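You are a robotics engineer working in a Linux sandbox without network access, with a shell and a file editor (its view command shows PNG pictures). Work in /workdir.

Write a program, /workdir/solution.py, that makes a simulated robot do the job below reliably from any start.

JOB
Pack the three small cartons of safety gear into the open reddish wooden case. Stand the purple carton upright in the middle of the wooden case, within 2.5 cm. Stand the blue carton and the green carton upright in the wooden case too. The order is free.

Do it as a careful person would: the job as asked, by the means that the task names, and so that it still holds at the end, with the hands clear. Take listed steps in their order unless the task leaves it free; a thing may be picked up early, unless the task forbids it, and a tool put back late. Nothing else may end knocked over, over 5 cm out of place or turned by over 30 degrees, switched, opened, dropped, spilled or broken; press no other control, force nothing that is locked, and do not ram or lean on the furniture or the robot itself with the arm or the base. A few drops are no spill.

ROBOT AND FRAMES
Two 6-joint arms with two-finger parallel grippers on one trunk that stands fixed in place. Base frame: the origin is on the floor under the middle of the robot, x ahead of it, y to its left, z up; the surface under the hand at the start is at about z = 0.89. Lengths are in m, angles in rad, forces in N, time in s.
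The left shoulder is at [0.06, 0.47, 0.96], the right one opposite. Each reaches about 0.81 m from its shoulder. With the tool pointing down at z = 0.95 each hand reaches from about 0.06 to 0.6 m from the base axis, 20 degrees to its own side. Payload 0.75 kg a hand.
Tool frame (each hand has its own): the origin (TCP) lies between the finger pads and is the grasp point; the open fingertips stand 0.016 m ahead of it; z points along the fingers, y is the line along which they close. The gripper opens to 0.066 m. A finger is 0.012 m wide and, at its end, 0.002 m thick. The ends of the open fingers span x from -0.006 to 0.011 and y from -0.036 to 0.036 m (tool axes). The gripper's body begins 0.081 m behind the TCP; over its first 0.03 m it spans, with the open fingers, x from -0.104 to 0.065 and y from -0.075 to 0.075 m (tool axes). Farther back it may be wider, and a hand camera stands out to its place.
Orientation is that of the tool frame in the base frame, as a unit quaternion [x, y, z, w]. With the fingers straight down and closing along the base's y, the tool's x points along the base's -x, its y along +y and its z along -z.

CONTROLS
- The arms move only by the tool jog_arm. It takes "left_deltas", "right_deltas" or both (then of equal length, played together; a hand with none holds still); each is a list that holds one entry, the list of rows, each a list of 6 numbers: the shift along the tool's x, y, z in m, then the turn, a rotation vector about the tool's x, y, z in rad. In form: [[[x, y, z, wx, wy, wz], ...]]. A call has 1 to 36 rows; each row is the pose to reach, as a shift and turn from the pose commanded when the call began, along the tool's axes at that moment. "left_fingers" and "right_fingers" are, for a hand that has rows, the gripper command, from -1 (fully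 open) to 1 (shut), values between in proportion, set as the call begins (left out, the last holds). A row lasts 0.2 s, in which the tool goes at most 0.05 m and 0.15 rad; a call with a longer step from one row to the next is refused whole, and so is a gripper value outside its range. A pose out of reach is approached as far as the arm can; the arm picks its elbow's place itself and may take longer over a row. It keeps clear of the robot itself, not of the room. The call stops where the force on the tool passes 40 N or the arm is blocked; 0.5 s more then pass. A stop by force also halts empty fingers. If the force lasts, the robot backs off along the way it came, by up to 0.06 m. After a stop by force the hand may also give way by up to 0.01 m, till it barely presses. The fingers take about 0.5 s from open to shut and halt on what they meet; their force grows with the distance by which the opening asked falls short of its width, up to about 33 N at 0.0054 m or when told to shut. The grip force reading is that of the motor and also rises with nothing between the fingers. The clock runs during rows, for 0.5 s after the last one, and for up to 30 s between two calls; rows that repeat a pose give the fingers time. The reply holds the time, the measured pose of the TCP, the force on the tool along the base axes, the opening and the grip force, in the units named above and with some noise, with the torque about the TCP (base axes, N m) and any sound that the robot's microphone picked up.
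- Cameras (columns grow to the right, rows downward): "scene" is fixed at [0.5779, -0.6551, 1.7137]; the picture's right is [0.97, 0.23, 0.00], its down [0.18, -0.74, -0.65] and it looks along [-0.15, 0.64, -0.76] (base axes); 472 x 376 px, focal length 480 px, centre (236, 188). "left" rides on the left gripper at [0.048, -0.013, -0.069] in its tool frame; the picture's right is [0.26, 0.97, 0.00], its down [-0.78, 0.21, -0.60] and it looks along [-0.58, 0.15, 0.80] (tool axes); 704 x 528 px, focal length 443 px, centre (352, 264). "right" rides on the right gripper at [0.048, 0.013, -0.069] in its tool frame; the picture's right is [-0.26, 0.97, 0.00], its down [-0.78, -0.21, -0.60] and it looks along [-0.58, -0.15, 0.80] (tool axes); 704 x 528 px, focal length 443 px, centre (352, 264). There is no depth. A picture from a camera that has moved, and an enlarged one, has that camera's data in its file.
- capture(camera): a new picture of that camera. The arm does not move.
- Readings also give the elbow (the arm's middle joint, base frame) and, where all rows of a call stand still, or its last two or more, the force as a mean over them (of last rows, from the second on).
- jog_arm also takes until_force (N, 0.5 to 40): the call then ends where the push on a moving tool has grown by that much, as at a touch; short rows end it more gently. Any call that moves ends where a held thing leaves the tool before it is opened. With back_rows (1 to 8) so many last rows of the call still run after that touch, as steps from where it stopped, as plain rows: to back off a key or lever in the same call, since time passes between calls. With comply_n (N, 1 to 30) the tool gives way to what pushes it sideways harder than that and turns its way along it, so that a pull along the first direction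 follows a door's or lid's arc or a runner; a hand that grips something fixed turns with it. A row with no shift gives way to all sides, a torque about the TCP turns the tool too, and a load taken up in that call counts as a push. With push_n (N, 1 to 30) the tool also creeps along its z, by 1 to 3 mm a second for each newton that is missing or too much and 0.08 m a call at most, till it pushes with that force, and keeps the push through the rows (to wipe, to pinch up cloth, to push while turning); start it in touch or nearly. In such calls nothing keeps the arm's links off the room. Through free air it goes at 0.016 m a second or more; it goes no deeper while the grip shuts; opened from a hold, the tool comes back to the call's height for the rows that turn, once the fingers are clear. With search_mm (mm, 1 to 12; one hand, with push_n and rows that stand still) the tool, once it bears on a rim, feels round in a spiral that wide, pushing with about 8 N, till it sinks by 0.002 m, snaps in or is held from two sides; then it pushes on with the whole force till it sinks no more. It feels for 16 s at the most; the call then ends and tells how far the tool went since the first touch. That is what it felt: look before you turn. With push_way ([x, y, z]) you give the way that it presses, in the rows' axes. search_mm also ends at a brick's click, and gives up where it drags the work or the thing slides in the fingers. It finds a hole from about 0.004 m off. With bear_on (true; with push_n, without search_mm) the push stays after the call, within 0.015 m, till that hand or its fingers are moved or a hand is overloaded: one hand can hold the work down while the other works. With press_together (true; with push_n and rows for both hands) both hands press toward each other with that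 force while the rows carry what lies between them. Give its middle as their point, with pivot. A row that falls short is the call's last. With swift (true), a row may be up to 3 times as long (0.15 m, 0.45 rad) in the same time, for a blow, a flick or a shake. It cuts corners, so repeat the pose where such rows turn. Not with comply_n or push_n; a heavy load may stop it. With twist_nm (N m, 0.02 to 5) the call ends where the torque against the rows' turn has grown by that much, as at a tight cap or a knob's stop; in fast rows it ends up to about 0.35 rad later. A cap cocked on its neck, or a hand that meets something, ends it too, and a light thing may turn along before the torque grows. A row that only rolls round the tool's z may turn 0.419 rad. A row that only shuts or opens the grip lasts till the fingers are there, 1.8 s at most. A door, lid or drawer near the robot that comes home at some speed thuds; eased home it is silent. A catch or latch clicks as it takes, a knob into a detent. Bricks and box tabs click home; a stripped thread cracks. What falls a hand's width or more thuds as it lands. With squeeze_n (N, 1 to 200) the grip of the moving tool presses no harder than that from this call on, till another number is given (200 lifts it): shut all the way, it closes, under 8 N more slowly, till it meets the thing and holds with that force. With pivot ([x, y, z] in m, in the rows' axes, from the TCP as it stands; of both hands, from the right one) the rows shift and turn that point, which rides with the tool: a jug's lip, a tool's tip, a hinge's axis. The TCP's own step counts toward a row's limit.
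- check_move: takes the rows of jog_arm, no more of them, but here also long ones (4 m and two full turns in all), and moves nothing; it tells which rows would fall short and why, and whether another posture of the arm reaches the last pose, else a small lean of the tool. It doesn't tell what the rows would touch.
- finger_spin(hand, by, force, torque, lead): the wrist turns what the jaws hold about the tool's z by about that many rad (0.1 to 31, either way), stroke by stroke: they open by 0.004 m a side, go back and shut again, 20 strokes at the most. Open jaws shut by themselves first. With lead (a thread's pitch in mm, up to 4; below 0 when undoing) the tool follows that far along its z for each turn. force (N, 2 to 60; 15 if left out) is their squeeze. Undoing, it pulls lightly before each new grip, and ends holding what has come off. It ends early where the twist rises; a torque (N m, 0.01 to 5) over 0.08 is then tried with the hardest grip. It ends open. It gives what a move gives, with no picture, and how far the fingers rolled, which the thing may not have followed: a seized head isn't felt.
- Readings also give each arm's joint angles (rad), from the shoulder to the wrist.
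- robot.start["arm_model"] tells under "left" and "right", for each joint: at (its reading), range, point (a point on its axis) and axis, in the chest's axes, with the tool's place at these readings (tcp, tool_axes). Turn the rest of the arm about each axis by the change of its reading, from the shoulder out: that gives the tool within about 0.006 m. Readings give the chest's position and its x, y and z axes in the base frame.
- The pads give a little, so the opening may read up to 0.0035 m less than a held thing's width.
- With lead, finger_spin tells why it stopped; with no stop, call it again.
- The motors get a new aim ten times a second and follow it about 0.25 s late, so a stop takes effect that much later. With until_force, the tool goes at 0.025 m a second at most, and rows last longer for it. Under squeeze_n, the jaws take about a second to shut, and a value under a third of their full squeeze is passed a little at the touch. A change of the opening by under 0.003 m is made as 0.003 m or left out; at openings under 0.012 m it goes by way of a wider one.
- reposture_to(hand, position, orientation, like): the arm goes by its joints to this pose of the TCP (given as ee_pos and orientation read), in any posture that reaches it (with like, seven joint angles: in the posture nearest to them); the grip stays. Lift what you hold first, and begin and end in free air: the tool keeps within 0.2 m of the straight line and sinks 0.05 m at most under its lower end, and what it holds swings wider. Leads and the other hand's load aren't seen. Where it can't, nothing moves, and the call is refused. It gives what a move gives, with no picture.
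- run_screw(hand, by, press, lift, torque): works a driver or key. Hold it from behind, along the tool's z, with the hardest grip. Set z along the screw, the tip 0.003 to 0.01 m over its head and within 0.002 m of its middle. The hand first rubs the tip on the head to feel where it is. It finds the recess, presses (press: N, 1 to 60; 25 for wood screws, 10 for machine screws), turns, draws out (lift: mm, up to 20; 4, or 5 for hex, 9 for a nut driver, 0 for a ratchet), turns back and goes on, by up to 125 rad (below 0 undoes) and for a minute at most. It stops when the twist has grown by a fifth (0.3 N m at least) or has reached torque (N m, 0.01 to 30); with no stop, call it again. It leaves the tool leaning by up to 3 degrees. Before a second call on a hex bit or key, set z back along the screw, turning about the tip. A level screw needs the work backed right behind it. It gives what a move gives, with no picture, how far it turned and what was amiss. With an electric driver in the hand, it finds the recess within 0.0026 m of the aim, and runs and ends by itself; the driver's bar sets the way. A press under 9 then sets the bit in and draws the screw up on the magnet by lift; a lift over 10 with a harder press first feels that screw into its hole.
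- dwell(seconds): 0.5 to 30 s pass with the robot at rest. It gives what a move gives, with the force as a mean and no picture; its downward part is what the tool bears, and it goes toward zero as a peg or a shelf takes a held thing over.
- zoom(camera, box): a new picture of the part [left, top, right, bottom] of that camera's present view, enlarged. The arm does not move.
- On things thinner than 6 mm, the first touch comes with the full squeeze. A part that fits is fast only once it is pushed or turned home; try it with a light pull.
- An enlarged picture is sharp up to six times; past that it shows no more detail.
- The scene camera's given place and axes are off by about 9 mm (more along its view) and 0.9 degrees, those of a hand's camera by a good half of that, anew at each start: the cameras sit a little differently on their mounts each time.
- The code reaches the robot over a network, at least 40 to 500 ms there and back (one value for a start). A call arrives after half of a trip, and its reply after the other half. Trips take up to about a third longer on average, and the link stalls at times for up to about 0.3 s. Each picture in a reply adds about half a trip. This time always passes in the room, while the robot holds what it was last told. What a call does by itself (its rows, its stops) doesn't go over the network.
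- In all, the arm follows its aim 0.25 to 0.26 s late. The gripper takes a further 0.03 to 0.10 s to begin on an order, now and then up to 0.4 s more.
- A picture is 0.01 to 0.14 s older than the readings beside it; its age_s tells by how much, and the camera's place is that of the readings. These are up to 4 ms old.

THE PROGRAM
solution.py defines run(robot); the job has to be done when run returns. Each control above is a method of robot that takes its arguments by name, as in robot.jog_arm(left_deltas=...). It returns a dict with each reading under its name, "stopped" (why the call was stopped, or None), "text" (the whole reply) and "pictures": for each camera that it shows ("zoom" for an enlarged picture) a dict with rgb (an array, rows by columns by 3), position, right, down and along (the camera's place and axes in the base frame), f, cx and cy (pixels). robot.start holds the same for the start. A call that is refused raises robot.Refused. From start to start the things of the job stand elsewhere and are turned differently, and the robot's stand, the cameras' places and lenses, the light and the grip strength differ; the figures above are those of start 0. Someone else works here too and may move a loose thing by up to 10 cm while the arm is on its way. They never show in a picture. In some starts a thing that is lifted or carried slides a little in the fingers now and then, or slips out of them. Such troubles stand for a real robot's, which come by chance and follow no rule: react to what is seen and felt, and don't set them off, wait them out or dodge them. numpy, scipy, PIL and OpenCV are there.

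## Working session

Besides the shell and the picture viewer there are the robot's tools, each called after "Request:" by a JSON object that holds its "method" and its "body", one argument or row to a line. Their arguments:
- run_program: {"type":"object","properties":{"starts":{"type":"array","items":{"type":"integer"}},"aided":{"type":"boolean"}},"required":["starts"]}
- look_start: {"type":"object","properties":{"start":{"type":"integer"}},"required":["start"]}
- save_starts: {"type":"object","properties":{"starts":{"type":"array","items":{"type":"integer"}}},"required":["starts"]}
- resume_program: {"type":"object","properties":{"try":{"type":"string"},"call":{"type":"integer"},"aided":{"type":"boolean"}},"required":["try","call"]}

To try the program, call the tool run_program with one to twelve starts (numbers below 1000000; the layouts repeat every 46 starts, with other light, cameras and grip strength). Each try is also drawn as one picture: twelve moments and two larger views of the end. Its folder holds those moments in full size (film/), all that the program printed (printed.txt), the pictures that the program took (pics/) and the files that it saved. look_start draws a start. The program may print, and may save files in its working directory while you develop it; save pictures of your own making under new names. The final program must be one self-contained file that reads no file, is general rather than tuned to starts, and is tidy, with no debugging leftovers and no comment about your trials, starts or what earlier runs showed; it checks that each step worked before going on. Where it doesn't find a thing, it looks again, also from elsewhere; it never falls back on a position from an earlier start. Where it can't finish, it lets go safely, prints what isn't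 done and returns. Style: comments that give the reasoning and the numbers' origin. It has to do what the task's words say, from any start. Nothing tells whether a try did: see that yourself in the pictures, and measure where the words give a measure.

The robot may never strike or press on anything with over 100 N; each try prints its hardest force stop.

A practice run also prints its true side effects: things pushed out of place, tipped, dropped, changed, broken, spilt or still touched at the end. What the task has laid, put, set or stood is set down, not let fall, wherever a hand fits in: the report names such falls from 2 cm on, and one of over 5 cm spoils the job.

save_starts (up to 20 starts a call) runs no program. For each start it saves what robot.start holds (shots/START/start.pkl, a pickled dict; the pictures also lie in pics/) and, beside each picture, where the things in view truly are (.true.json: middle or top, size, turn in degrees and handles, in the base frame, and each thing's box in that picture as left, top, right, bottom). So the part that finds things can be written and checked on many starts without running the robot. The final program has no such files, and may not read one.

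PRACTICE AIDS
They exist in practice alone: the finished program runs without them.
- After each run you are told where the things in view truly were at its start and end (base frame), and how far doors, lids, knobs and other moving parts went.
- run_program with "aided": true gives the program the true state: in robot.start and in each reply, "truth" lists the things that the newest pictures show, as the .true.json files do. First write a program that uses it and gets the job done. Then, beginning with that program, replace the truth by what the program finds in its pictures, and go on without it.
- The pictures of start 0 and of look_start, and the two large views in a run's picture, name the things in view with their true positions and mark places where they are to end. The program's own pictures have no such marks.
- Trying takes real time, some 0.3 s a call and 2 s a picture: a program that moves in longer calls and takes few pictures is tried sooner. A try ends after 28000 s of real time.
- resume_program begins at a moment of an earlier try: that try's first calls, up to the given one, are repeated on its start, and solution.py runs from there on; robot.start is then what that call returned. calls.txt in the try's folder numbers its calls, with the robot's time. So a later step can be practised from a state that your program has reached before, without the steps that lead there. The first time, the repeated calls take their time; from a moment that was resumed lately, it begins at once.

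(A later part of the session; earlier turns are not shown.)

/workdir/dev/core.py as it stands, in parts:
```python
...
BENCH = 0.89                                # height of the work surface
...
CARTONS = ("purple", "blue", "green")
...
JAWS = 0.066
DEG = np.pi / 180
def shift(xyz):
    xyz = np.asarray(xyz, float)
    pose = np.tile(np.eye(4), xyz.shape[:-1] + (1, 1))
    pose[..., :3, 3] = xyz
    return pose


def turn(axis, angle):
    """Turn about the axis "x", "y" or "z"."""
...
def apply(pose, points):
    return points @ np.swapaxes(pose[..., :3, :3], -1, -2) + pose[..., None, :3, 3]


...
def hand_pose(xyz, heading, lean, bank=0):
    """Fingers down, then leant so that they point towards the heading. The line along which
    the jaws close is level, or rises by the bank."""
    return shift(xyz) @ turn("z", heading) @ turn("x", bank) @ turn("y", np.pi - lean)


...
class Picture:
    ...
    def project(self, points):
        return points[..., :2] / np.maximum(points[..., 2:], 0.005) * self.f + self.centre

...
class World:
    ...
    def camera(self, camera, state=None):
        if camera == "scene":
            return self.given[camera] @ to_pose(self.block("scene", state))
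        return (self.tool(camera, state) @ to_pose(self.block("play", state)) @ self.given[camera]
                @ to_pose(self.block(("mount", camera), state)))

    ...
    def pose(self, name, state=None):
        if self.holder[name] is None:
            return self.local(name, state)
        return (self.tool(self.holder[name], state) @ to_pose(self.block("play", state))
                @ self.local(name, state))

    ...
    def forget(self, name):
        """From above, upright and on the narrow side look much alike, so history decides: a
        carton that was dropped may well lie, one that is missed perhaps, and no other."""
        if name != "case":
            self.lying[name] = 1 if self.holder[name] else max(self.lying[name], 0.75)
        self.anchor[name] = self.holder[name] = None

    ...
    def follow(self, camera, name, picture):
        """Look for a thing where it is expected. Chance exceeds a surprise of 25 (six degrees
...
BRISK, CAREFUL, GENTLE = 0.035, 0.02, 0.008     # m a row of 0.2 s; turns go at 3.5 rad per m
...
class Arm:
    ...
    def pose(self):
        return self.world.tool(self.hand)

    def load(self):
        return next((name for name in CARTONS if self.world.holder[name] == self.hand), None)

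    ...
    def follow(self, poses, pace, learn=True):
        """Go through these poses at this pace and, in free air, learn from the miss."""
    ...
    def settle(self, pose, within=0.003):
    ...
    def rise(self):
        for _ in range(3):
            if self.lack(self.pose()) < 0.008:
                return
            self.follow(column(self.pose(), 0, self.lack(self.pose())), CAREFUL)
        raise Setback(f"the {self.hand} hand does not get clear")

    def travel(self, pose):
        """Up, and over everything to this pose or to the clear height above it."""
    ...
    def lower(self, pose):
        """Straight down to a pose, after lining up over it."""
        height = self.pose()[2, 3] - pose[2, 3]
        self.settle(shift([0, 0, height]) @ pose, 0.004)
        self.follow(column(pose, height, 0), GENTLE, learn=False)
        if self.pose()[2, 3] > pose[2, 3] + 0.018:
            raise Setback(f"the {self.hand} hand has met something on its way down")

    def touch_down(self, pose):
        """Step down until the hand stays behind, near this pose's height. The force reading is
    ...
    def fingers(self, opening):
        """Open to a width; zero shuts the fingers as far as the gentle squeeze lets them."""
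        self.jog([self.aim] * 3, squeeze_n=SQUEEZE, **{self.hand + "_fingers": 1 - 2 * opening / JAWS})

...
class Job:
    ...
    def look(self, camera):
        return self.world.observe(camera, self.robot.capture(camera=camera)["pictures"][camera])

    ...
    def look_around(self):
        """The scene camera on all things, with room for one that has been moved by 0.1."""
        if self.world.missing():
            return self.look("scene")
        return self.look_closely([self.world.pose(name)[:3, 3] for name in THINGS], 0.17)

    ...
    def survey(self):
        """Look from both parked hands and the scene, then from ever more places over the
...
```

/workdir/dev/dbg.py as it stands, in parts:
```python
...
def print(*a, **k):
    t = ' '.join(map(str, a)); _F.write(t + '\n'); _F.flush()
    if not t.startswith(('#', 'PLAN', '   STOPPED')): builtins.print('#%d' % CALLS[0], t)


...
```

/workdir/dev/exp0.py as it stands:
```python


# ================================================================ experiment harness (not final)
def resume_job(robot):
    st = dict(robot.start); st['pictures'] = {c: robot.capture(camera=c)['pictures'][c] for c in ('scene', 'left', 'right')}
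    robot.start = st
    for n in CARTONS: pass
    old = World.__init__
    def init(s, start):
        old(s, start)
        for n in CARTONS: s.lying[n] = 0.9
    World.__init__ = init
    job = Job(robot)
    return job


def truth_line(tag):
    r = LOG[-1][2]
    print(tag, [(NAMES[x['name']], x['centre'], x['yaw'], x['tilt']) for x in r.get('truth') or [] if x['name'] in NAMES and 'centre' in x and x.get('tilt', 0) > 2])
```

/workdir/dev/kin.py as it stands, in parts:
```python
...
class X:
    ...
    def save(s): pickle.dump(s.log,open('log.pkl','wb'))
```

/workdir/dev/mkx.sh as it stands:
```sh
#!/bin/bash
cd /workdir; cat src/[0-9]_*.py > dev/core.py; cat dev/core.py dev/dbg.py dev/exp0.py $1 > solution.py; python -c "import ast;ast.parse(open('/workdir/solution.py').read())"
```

```bash
cd /workdir && tail -28 runs/014_start2/trace.txt | cut -c1-150; cat > dev/strip.py <<'EOF'
import sys,pickle,cv2,numpy as np
from PIL import Image
L=pickle.load(open(f'runs/{sys.argv[1]}/log.pkl','rb'));a,b=int(sys.argv[2]),int(sys.argv[3]);ims=[]
for k,(n,x,r) in enumerate(L):
    if a<=k<=b:
        for c,p in r.get('pictures',{}).items():
            I=cv2.resize(np.clip(p['rgb']*1.3,0,255).astype(np.uint8),(480,400));cv2.putText(I,f'{k} {c}',(5,20),0,.7,(255,255,0),2);ims.append(I)
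while len(ims)%4: ims.append(ims[0]*0)
Image.fromarray(np.vstack([np.hstack(ims[i:i+4]) for i in range(0,len(ims),4)])).save('dev/a.png')
EOF
python dev/strip.py 014_start2 17 33
```

```text
#13   r t144 n14 to [ 438 -188  978] miss [ 1.  -2.2 -0.5] 0.1deg F[2 2 6] open 66.0 q4 67 nl
#14 look right: C(10,1,-0;1) P(10,1,0;1) B(10,1,0;-11)LYING G(9,-0,0;-0)  cal lr 0.2s
#15 look scene: C(10,1,-0;1) P(10,1,0;1) B(10,1,0;-12)LYING G(9,-0,0;-0)  cal lr 0.1s
#16   r t146 fingers 40 -> 40.4 force 0.1
#17   r t148 n5 to [ 438 -188  956] miss [ 1.  -1.2 -0. ] 0.2deg F[2 0 6] open 40.4 q4 63 nl
#18 look right: C(10,1,-0;1) p(10,1,0;1) B(10,1,0;-6)LYING G(9,0,0;-0)  cal lr 0.2s
#19   r t149 n1 to [ 439 -188  949] miss [ 0.4 -1.5 -0.1] 0.2deg F[3 1 8] open 40.4 q4 62 nl
#20   r t150 n1 to [ 439 -188  942] miss [1.7 0.3 6.5] 0.8deg F[ 5 -1 16] open 40.6 q4 61 nl
touch 7.991719271349673e-05
#22   r t151 n5 to [ 438 -194  938] miss [1.8 3.5 9.1] 1.4deg F[13  9  6] open 40.5 q4 61 nl
theta 10 [('blue', [0.432, -0.143, 0.912], 176.0, 87)]
#24   r t153 n5 to [ 438 -199  938] miss [2.4 2.  9.9] 1.5deg F[14  7  6] open 40.4 q4 60 nl
theta 20 [('blue', [0.432, -0.147, 0.92], 176.0, 78)]
#26   r t154 n5 to [ 438 -204  937] miss [1.9 1.  9.1] 1.1deg F[14  5  8] open 40.5 q4 61 nl
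theta 30 [('blue', [0.431, -0.153, 0.927], 176.0, 68)]
#28   r t156 n5 to [ 437 -210  936] miss [2.5 2.5 9.6] 1.3deg F[13  7  6] open 40.5 q4 60 nl
theta 40 [('blue', [0.431, -0.158, 0.932], 176.0, 61)]
#30   r t158 n5 to [ 437 -216  934] miss [2.1 1.3 8.9] 1.3deg F[14  5  7] open 40.5 q4 60 nl
theta 50 [('blue', [0.431, -0.166, 0.937], 176.0, 49)]
#32   r t159 n5 to [ 437 -222  930] miss [ 2.4 -0.   1.3] 0.3deg F[15  8 -1] open 40.4 q4 60 nl
theta 60 [('blue', [0.433, -0.128, 0.91], 176.0, 90)]
#34   r t161 n5 to [ 436 -227  926] miss [ 0.9 -0.7  1.2] 0.2deg F[15  7  0] open 40.4 q4 59 nl
theta 70 [('blue', [0.433, -0.128, 0.91], 176.0, 90)]
#36   r t162 n5 to [ 436 -230  920] miss [ 0.3  0.1 -1.4] 0.2deg F[3 0 6] open 40.4 q4 58 nl
theta 80 [('blue', [0.433, -0.128, 0.91], 176.0, 90)]
#38   r t164 n8 to [ 434 -262  935] miss [ 0.2 -0.6  0.5] 0.3deg F[14  6 -3] open 40.4 q4 61 nl
#39   r t166 n23 to [ 434 -262 1043] miss [ 2.4 -1.5  2.5] 0.7deg F[ 0  0 -9] open 40.4 q4 79
end [('blue', [0.433, -0.128, 0.91], 176.0, 90)]
```

View /workdir/dev/a.png

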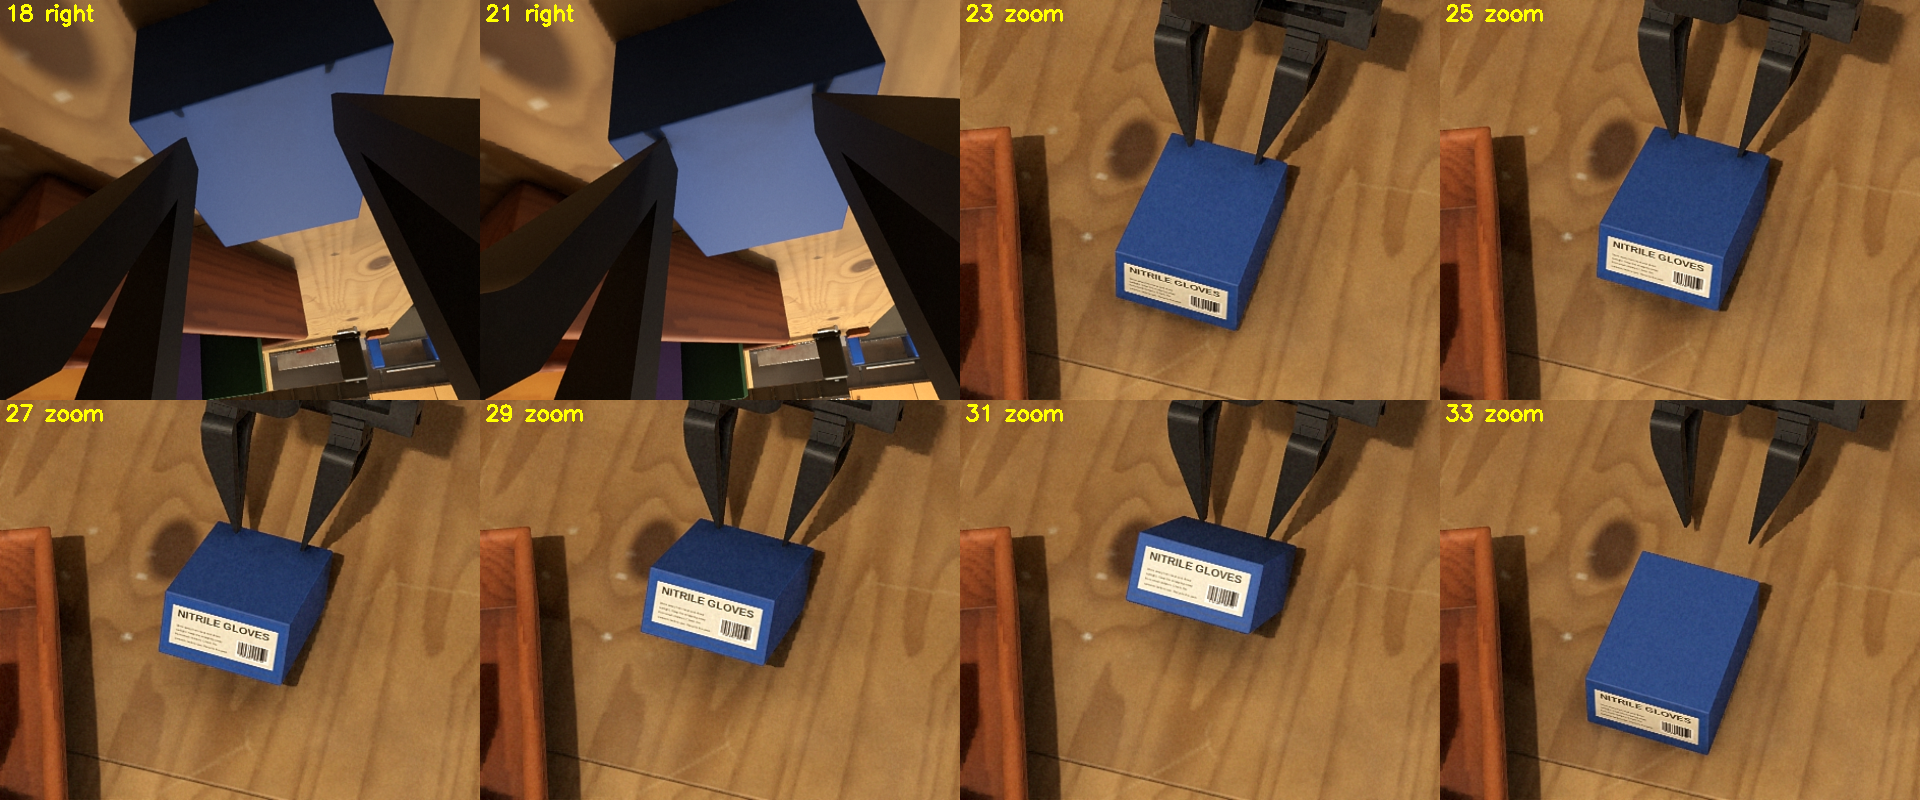

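```bash
cd /workdir && cat > dev/exp1.py <<'EOF'

def _run(robot):
    job = resume_job(robot); W = job.world; job.survey()
    name = next(n for n in CARTONS if abs(W.pose(n)[2, 2]) < .5); hand = 'right'; arm = job.arms[hand]
    for eps, lean, path in VARIANTS:
        def frame():
            P = W.pose(name); o = P[:3, 2] * -np.sign(P[1, 2])          # outward: the end that faces -y
            edge = P[:3, 3] + o * 0.05; edge[2] = BENCH
            return shift(edge) @ turn('z', np.arctan2(-o[1], -o[0]))     # x inward
        def tool(out, down):
            return frame() @ hand_pose([eps - out / 1e3, 0, 0.04 - down / 1e3], 0, lean * DEG) @ shift([-0.0076, 0, -0.0164])
        arm.travel(tool(0, 0)); arm.fingers(JAWS); job.look_around(); job.look(hand)
        arm.lower(tool(0, -30)); job.look(hand); job.look_around(); arm.fingers(0.04)
        arm.lower(tool(0, -8)); arm.settle(tool(0, -8), 0.002)
        print('VARIANT', eps, lean, 'touch', arm.touch_down(tool(0, 0)))
        for a, b in zip(path[:-1], path[1:]):
            arm.follow(np.array([tool(*x) for x in np.linspace(a, b, 5)]), 0.004, learn=False)
            d = (inv(frame()) @ arm.pose())[:3, 3] - (inv(frame()) @ tool(0, 0))[:3, 3]
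            robot.zoom(camera='scene', box=ZB(job, W.pose(name)[:3, 3])); truth_line('to %s at (%.1f, %.1f)' % (b, -d[0] * 1e3, -d[2] * 1e3))
        arm.follow(np.array([tool(*(np.array(path[-1]) + [d, -d / 2])) for d in np.linspace(0, 35, 8)]), GENTLE, learn=False)
        arm.rise(); W.forget(name); job.survey(); truth_line('end')
        if abs(W.pose(name)[2, 2]) > .5: break

VARIANTS = [(0.006, 25, [(0, 7), (10, 7), (20, 8), (25, 9), (28, 10), (30, 12), (31, 14), (32, 16), (32, 18), (32, 20), (32, 22), (32, 24), (32, 26)]),
            (0.008, 45, [(0, 7), (10, 7), (20, 8), (25, 9), (28, 10), (30, 12), (31, 14), (32, 16), (32, 18), (32, 20), (32, 22), (32, 24), (32, 26)])]

def ZB(job, p):
    u = job.frame.project(apply(inv(job.world.camera('scene')), np.array([p])))[0]
    return [int(max(u[0] - 60, 0)), int(max(u[1] - 60, 0)), int(min(u[0] + 60, 472)), int(min(u[1] + 45, 376))]
EOF
bash dev/mkx.sh dev/exp1.py
```

```text
(no output)
```

Request:
{"method": "resume_program", "body": {
  "try": "012_start2",
  "call": 112,
  "aided": true
}}

```text
start 2: the program ran to its end; ended at 211 s after 94 calls; force stops 0; side effects: box nitrile gloves tipped; picture: runs/015_start2/film.png
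truly, at the start (base frame, m): box of mask filters middle [0.353, 0.04, 0.94], turned 90.0 degrees; cherry box top [0.595, 0.016, 0.9], turned -159.0 degrees; box of nitrile gloves middle [0.484, -0.228, 0.94], turned -160.0 degrees; box of lens wipes middle [0.41, 0.06, 0.94], turned 90.0 degrees; cherry box middle [0.595, 0.016, 0.925], turned -159.0 degrees
truly, at the end (base frame, m): box of mask filters middle [0.582, 0.014, 0.95], turned 21.0 degrees; box of nitrile gloves middle [0.432, -0.145, 0.91], turned 176.0 degrees; box of lens wipes middle [0.539, 0.08, 0.95], turned 172.0 degrees; sanding blank middle [0.59, 0.51, 0.905], turned 70.0 degrees; wrench middle [0.389, -0.68, 0.893], turned 20.0 degrees
#19 VARIANT 0.006 25 touch 0.00024735201622017033
#21 to (10, 7) at (6.0, -0.4) [('blue', [0.431, -0.146, 0.918], 176.0, 80)]
#23 to (20, 8) at (19.5, 2.8) [('blue', [0.431, -0.156, 0.93], 176.0, 64)]
#25 to (25, 9) at (24.8, 3.7) [('blue', [0.432, -0.146, 0.91], 176.0, 90)]
#27 to (28, 10) at (27.8, 8.5) [('blue', [0.432, -0.146, 0.91], 176.0, 90)]
#29 to (30, 12) at (28.9, 10.5) [('blue', [0.432, -0.146, 0.91], 176.0, 90)]
#31 to (31, 14) at (30.7, 13.3) [('blue', [0.432, -0.146, 0.91], 176.0, 90)]
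#33 to (32, 16) at (31.1, 15.7) [('blue', [0.432, -0.146, 0.91], 176.0, 90)]
#35 to (32, 18) at (30.5, 16.4) [('blue', [0.432, -0.146, 0.91], 176.0, 90)]
#37 to (32, 20) at (30.5, 18.6) [('blue', [0.432, -0.146, 0.91], 176.0, 90)]
#39 to (32, 22) at (30.8, 20.0) [('blue', [0.432, -0.146, 0.91], 176.0, 90)]
#41 to (32, 24) at (31.2, 22.9) [('blue', [0.432, -0.146, 0.91], 176.0, 90)]
#43 to (32, 26) at (31.2, 24.5) [('blue', [0.432, -0.146, 0.91], 176.0, 90)]
#50 end [('blue', [0.432, -0.146, 0.91], 176.0, 90)]
#63 VARIANT 0.008 45 touch 0.0006455824173523528
#65 to (10, 7) at (11.2, 1.7) [('blue', [0.432, -0.145, 0.91], 176.0, 90)]
#67 to (20, 8) at (21.5, 5.6) [('blue', [0.432, -0.145, 0.91], 176.0, 90)]
#69 to (25, 9) at (26.1, 6.8) [('blue', [0.432, -0.145, 0.91], 176.0, 90)]
#71 to (28, 10) at (29.1, 7.3) [('blue', [0.432, -0.145, 0.91], 176.0, 90)]
#73 to (30, 12) at (31.7, 15.5) [('blue', [0.432, -0.145, 0.91], 176.0, 90)]
#75 to (31, 14) at (33.3, 17.0) [('blue', [0.432, -0.145, 0.91], 176.0, 90)]
#77 to (32, 16) at (33.6, 18.7) [('blue', [0.432, -0.145, 0.91], 176.0, 90)]
#79 to (32, 18) at (32.1, 22.1) [('blue', [0.432, -0.145, 0.91], 176.0, 90)]
#81 to (32, 20) at (31.4, 20.8) [('blue', [0.432, -0.145, 0.91], 176.0, 90)]
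#83 to (32, 22) at (33.9, 24.2) [('blue', [0.432, -0.145, 0.91], 176.0, 90)]
#85 to (32, 24) at (31.4, 25.5) [('blue', [0.432, -0.145, 0.91], 176.0, 90)]
#87 to (32, 26) at (32.7, 27.1) [('blue', [0.432, -0.145, 0.91], 176.0, 90)]
#94 end [('blue', [0.432, -0.145, 0.91], 176.0, 90)]
```

```bash
cd /workdir && ls && wc -l src/*.py && cat dev/mk.sh && cat src/6_job.py
```

```text
dev
pics
runs
shots
solution.py
src
start0
  206 src/1_geometry.py
  333 src/2_vision.py
  300 src/3_world.py
  207 src/4_plan.py
  191 src/5_arm.py
  299 src/6_job.py
 1536 total
#!/bin/bash
# core.py: the clean program; solution.py: with "dbg", plus the practice logging
cd /workdir; cat src/[0-9]_*.py > dev/core.py
if [ "$1" = dbg ]; then cat dev/core.py dev/dbg.py $2 > solution.py; elif [ "$1" = clean ]; then cp dev/core.py solution.py; fi

# ------------------------------------------------------------------------------- the job

def vantage(point, heading, lean):
    """Hand pose, well above the cartons, that has a point in the part of the picture
    which the fingers leave free: about 22 degrees ahead of the fingers' direction."""
    pose = hand_pose([*point[:2], CLEAR + 0.045], heading, lean)
    eye = apply(pose, np.array([[0.048, 0, -0.069]]))[0]
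    back = (eye[2] - point[2]) * np.tan(lean + 22 * DEG) - norm(eye[:2] - point[:2])
    return shift(-back * np.array([np.cos(heading), np.sin(heading), 0])) @ pose


class Job:
    def __init__(self, robot):
        self.robot = robot
        self.world = World(robot.start)
        self.arms = {hand: Arm(robot, self.world, hand) for hand in SIDE}
        self.frame = Picture(robot.start["pictures"]["scene"])
        self.places = []                    # where cartons have stood on the bench
        self.origin = None                  # the pose from which the last one was taken
        self.failures = []                  # the moves that have ended in a setback
        for camera in ("scene", *SIDE):
            self.world.observe(camera, robot.start["pictures"][camera])

    # ---- looking

    def look(self, camera):
        return self.world.observe(camera, self.robot.capture(camera=camera)["pictures"][camera])

    def look_closely(self, points, margin):
        """Enlarge the part of the scene picture round these points."""
        seen = apply(inv(self.world.camera("scene")), np.array(points))
        pixels, pad = self.frame.project(seen), margin * self.frame.f / seen[:, 2:]
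        size = [self.frame.width, self.frame.height]
        low, high = np.clip((pixels - pad).min(0), 0, size), np.clip((pixels + pad).max(0), 0, size)
        if (high - low).min() < 30:
            return []
        reply = self.robot.zoom(camera="scene", box=[int(edge) for edge in (*low, *high)])
        return self.world.observe("scene", reply["pictures"]["zoom"])

    def look_around(self):
        """The scene camera on all things, with room for one that has been moved by 0.1."""
        if self.world.missing():
            return self.look("scene")
        return self.look_closely([self.world.pose(name)[:3, 3] for name in THINGS], 0.17)

    def confirm(self, name, seen):
        if self.world.missing():
            raise Setback("a thing is gone from its place")
        if name not in seen:
            self.world.doubt(name)
            raise Setback(f"the {name} one is not to be seen where it was")

    def park(self, hand, facing=None):
        arm, pose = self.arms[hand], parked(hand, facing)
        if distance(arm.pose(), pose) > 0.03:
            arm.travel(pose)
        if not arm.load() and self.world.opening[hand] < JAWS - 0.002:
            arm.fingers(JAWS)

    def survey(self):
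        """Look from both parked hands and the scene, then from ever more places over the
        bench, until every thing that is not in a hand has been seen."""
        world, seen = self.world, []

        def unseen():
            return [name for name in THINGS if name in world.missing()
                    or name not in seen and not world.holder[name]]

        for hand in SIDE:
            if not self.arms[hand].load():
                self.park(hand)
        seen += self.look("left") + self.look("right") + self.look_around()
        for y in (0, 0.3, -0.3):
            if unseen():
                seen += self.look_closely([[0.3, y, RIM], [0.7, y, RIM]], 0.17)
        for hand, side in SIDE.items():
            if not unseen() or self.arms[hand].load():
                continue
            self.park(OTHER[hand])
            spots = [world.pose(name)[:2, 3] for name in unseen() if name in world.known()]
            spots += [(x, y * side) for x, y in ((0.4, 0.15), (0.35, -0.05), (0.65, 0.05), (0.65, 0.3), (0.4, 0.4))]
            for x, y in spots:
                if unseen() and y * side > -0.15:
                    out = [x, y] - SHOULDER[hand][:2]
                    lean = np.clip(2 * (norm(out) - 0.45), 0, 0.6)
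                    self.arms[hand].travel(vantage(np.array([x, y, RIM]), np.arctan2(out[1], out[0]), lean))
                    seen += self.look(hand)
            self.park(hand)
        for name in unseen():
            world.forget(name)
        if world.missing():
            raise Setback("not found: " + ", ".join(world.missing()))

    # ---- judging

    def packed(self, name, tolerance=MIDDLE):
        poses = self.world.standing()
        if name not in poses or "case" not in poses:
            return False
        return (poses[name][2, 2] > 0.95 and in_case(poses["case"], poses[name][:3, 3])
                and (name != "purple" or norm((poses[name] - poses["case"])[:2, 3]) < tolerance))

    def todo(self):
        # The pictures are good to a few mm, so the purple carton is put right from 7 mm short
        # of the tolerance on.
        return [name for name in CARTONS if not self.packed(name, MIDDLE - 0.007)]

    def cost(self, name, grip, spot):
        return Stances(spot[None], [grip]).costs(self.world.standing(but=name))[0, 0]

    def opening_for(self, name, tool):
        """The widest opening that leaves as much room outside the fingers as between them."""
        for opening in (JAWS, 0.060, 0.055, 0.050):
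            balls = gripper_balls(opening)[:12]
            if all(gaps(apply(tool, balls[:, :3]), other, pose).min() > (opening - CARTON[1]) / 2
                   for other, pose in self.world.standing(but=name).items()):
                break
        return opening

    # ---- handling

    def fetch(self, move):
        """Take a carton. It is looked at from above, then over it, then between the fingers,
        since the estimate sharpens on the way and someone may move it meanwhile."""
        name, grip, world = move.name, move.grip, self.world
        arm = self.arms[grip.hand]
        allowed = self.cost(name, grip, move.source) * 1.5 + 4

        def grasp():
            if world.missing():
                raise Setback("a thing is gone from its place")
            world.face(name, move.source)
            if self.cost(name, grip, world.pose(name)) > allowed:
                raise Setback(f"the way to the {name} carton is not as planned")
            return world.pose(name) @ grip.pose

        self.park(OTHER[grip.hand])
        tool = grasp()
        arm.travel(vantage(move.source[:3, 3], yaw_of(tool), lean_of(tool) / 3))
        arm.fingers(JAWS)
        self.confirm(name, self.look_around() + self.look(grip.hand))
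        for _ in range(3):
            tool = grasp()
            arm.travel(tool)
            seen = self.look_around() + self.look(grip.hand)
            if distance(tool, grasp()) < 0.01:
                break
        else:
            raise Setback(f"the {name} carton's place stays uncertain")
        # From higher up, the camera of a leaning hand looks past the carton.
        arm.lower(shift([0, 0, CARTON[2] / 2 - grip.pose[2, 3] + 0.035]) @ grasp())
        self.confirm(name, seen + self.look(grip.hand))
        if distance(tool, grasp()) > 0.02:
            raise Setback(f"the {name} carton is not under the fingers")
        tool = grasp()
        arm.fingers(self.opening_for(name, tool))
        arm.lower(tool)
        self.look(grip.hand)
        if distance(tool, grasp()) > 0.015:
            raise Setback(f"the {name} carton is not between the fingers")
        arm.settle(grasp(), 0.004)
        arm.fingers(0)
        if not arm.gripping():
            raise Setback(f"the fingers did not get the {name} carton")
        self.origin = world.pose(name)
        on_bench = not in_case(world.pose("case"), self.origin[:3, 3])
        if on_bench:
            self.places.append(self.origin[:2, 3])
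        world.hold(name, grip.hand)
        arm.rise()
        self.check_hold(arm)
        slid = norm((inv(world.local(name)) - grip.pose)[:3, 3])
        if on_bench and slid > min(0.015, CARTON[2] / 2 - grip.pose[2, 3]):
            print(f"The {name} carton has slid by {slid:.3f} m; it is set down to be taken anew.")
            self.step([])

    def check_hold(self, arm):
        """Whether the carton is still in the fingers, and how it now sits in them; its own
        hand's camera comes last, being too close to see it whole. Returns what was seen."""
        name, watcher = arm.load(), OTHER[arm.hand]
        self.world.allow_slide(name)
        seen = self.look(watcher) + self.look_around() + self.look(arm.hand)
        if self.world.hang_sigma(name) > 0.006:
            middle = self.world.pose(name)[:3, 3]
            self.park(watcher, facing=middle)
            seen += self.look(watcher) + self.look_closely([middle], 0.12)
        if not arm.gripping():
            raise Setback(f"the {name} carton has left the fingers")
        if self.world.missing():
            raise Setback("a thing is gone from its place")
        return seen

    def deliver(self, move):
        """Stand the held carton on its spot, which goes with the case as that is seen anew."""
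        name, world = move.name, self.world
        arm = self.arms[move.grip.hand]
        allowed = min(self.cost(name, move.grip, move.target), HOPELESS) * 1.5 + 4
        in_frame = inv(world.pose("case")) @ move.target
        packing = in_case(world.pose("case"), move.target[:3, 3])

        def release():
            spot = move.target
            if packing:
                world.face("case", move.target @ inv(in_frame))
                spot = world.pose("case") @ in_frame
            grip = Grip(arm.hand, inv(world.local(name)), 0)
            if self.cost(name, grip, spot) > allowed:
                raise Setback(f"the way to the {name} carton's spot is not as planned")
            return spot @ grip.pose

        for _ in range(4):
            tool = release()
            arm.travel(tool)
            self.confirm("case", self.check_hold(arm))
            if distance(tool, release()) < 0.015:
                break
        else:
            raise Setback(f"the {name} carton's spot stays uncertain")
        arm.lower(shift([0, 0, 0.025]) @ release())
        self.check_hold(arm)
        if norm((tool - release())[:2, 3]) > 0.02:
            raise Setback(f"the {name} carton is not over its spot")
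        self.set_down(arm, release())
        arm.travel(vantage(world.pose(name)[:3, 3], yaw_of(arm.pose()), lean_of(arm.pose()) / 2))
        self.confirm(name, self.look_around() + self.look(arm.hand))

    def set_down(self, arm, tool):
        """Lower the hand to about this pose, and let go only once the carton is felt to stand."""
        name = arm.load()
        arm.lower(shift([0, 0, 0.012]) @ tool)
        height = arm.touch_down(tool)
        if abs(height) > 0.02 or not arm.gripping():
            raise Setback(f"the {name} carton does not meet the ground where it should")
        pose = self.world.pose(name)
        arm.follow(shift([[0, 0, height - 0.002]]) @ tool, GENTLE, learn=False)     # press no more
        arm.fingers(self.opening_for(name, arm.pose()))
        self.world.rest(name, pose, RESTING * [0.15, 0.15, 1, 1, 1, 0.15])

    def get_clear(self):
        """Raise both hands over the things; a hand that has lost its carton opens first."""
        for arm in self.arms.values():
            if arm.load() and not arm.gripping():
                self.world.forget(arm.load())
            if not arm.load() and self.world.opening[arm.hand] < 0.048:
                arm.fingers(0.055)
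            arm.rise()

    def step(self, todo):
        """Make the next move of the plan; returns whether there was one."""
        move = Planner(self.world, self.places, self.failures).first_move(todo)
        try:
            if move:
                (self.deliver if self.world.holder[move.name] else self.fetch)(move)
        except Setback:
            self.failures.append(move)
            raise
        return bool(move)

    def pack(self):
        """Six steps do the job, eight with a stop on the way; the rest are for setbacks. Only
        a look from the parked hands says that the job is done, or that nothing more can be."""
        unsure = True
        for _ in range(40):
            try:
                self.get_clear()
                if unsure:
                    self.survey()
                moved = self.step(self.todo())
                if unsure and not moved:
                    return
                unsure = not moved
            except Setback as setback:
                print("Trying anew:", setback)
                unsure = True

    def withdraw(self):
        """Put what is still held back where it came from, and take both hands away."""
        for _ in range(3):
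            try:
                self.get_clear()
                for arm in self.arms.values():
                    if arm.load():
                        tool = self.origin @ inv(self.world.local(arm.load()))
                        arm.travel(tool)
                        self.set_down(arm, tool)
                for hand in SIDE:
                    self.park(hand)
                return
            except Setback as setback:
                print("Trying anew:", setback)


def run(robot):
    job = Job(robot)
    job.pack()
    job.withdraw()
    left_over = [name for name in CARTONS if not job.packed(name)]
    print("Not done: " + ", ".join(left_over) + " not packed." if left_over else "All cartons are packed.")
```

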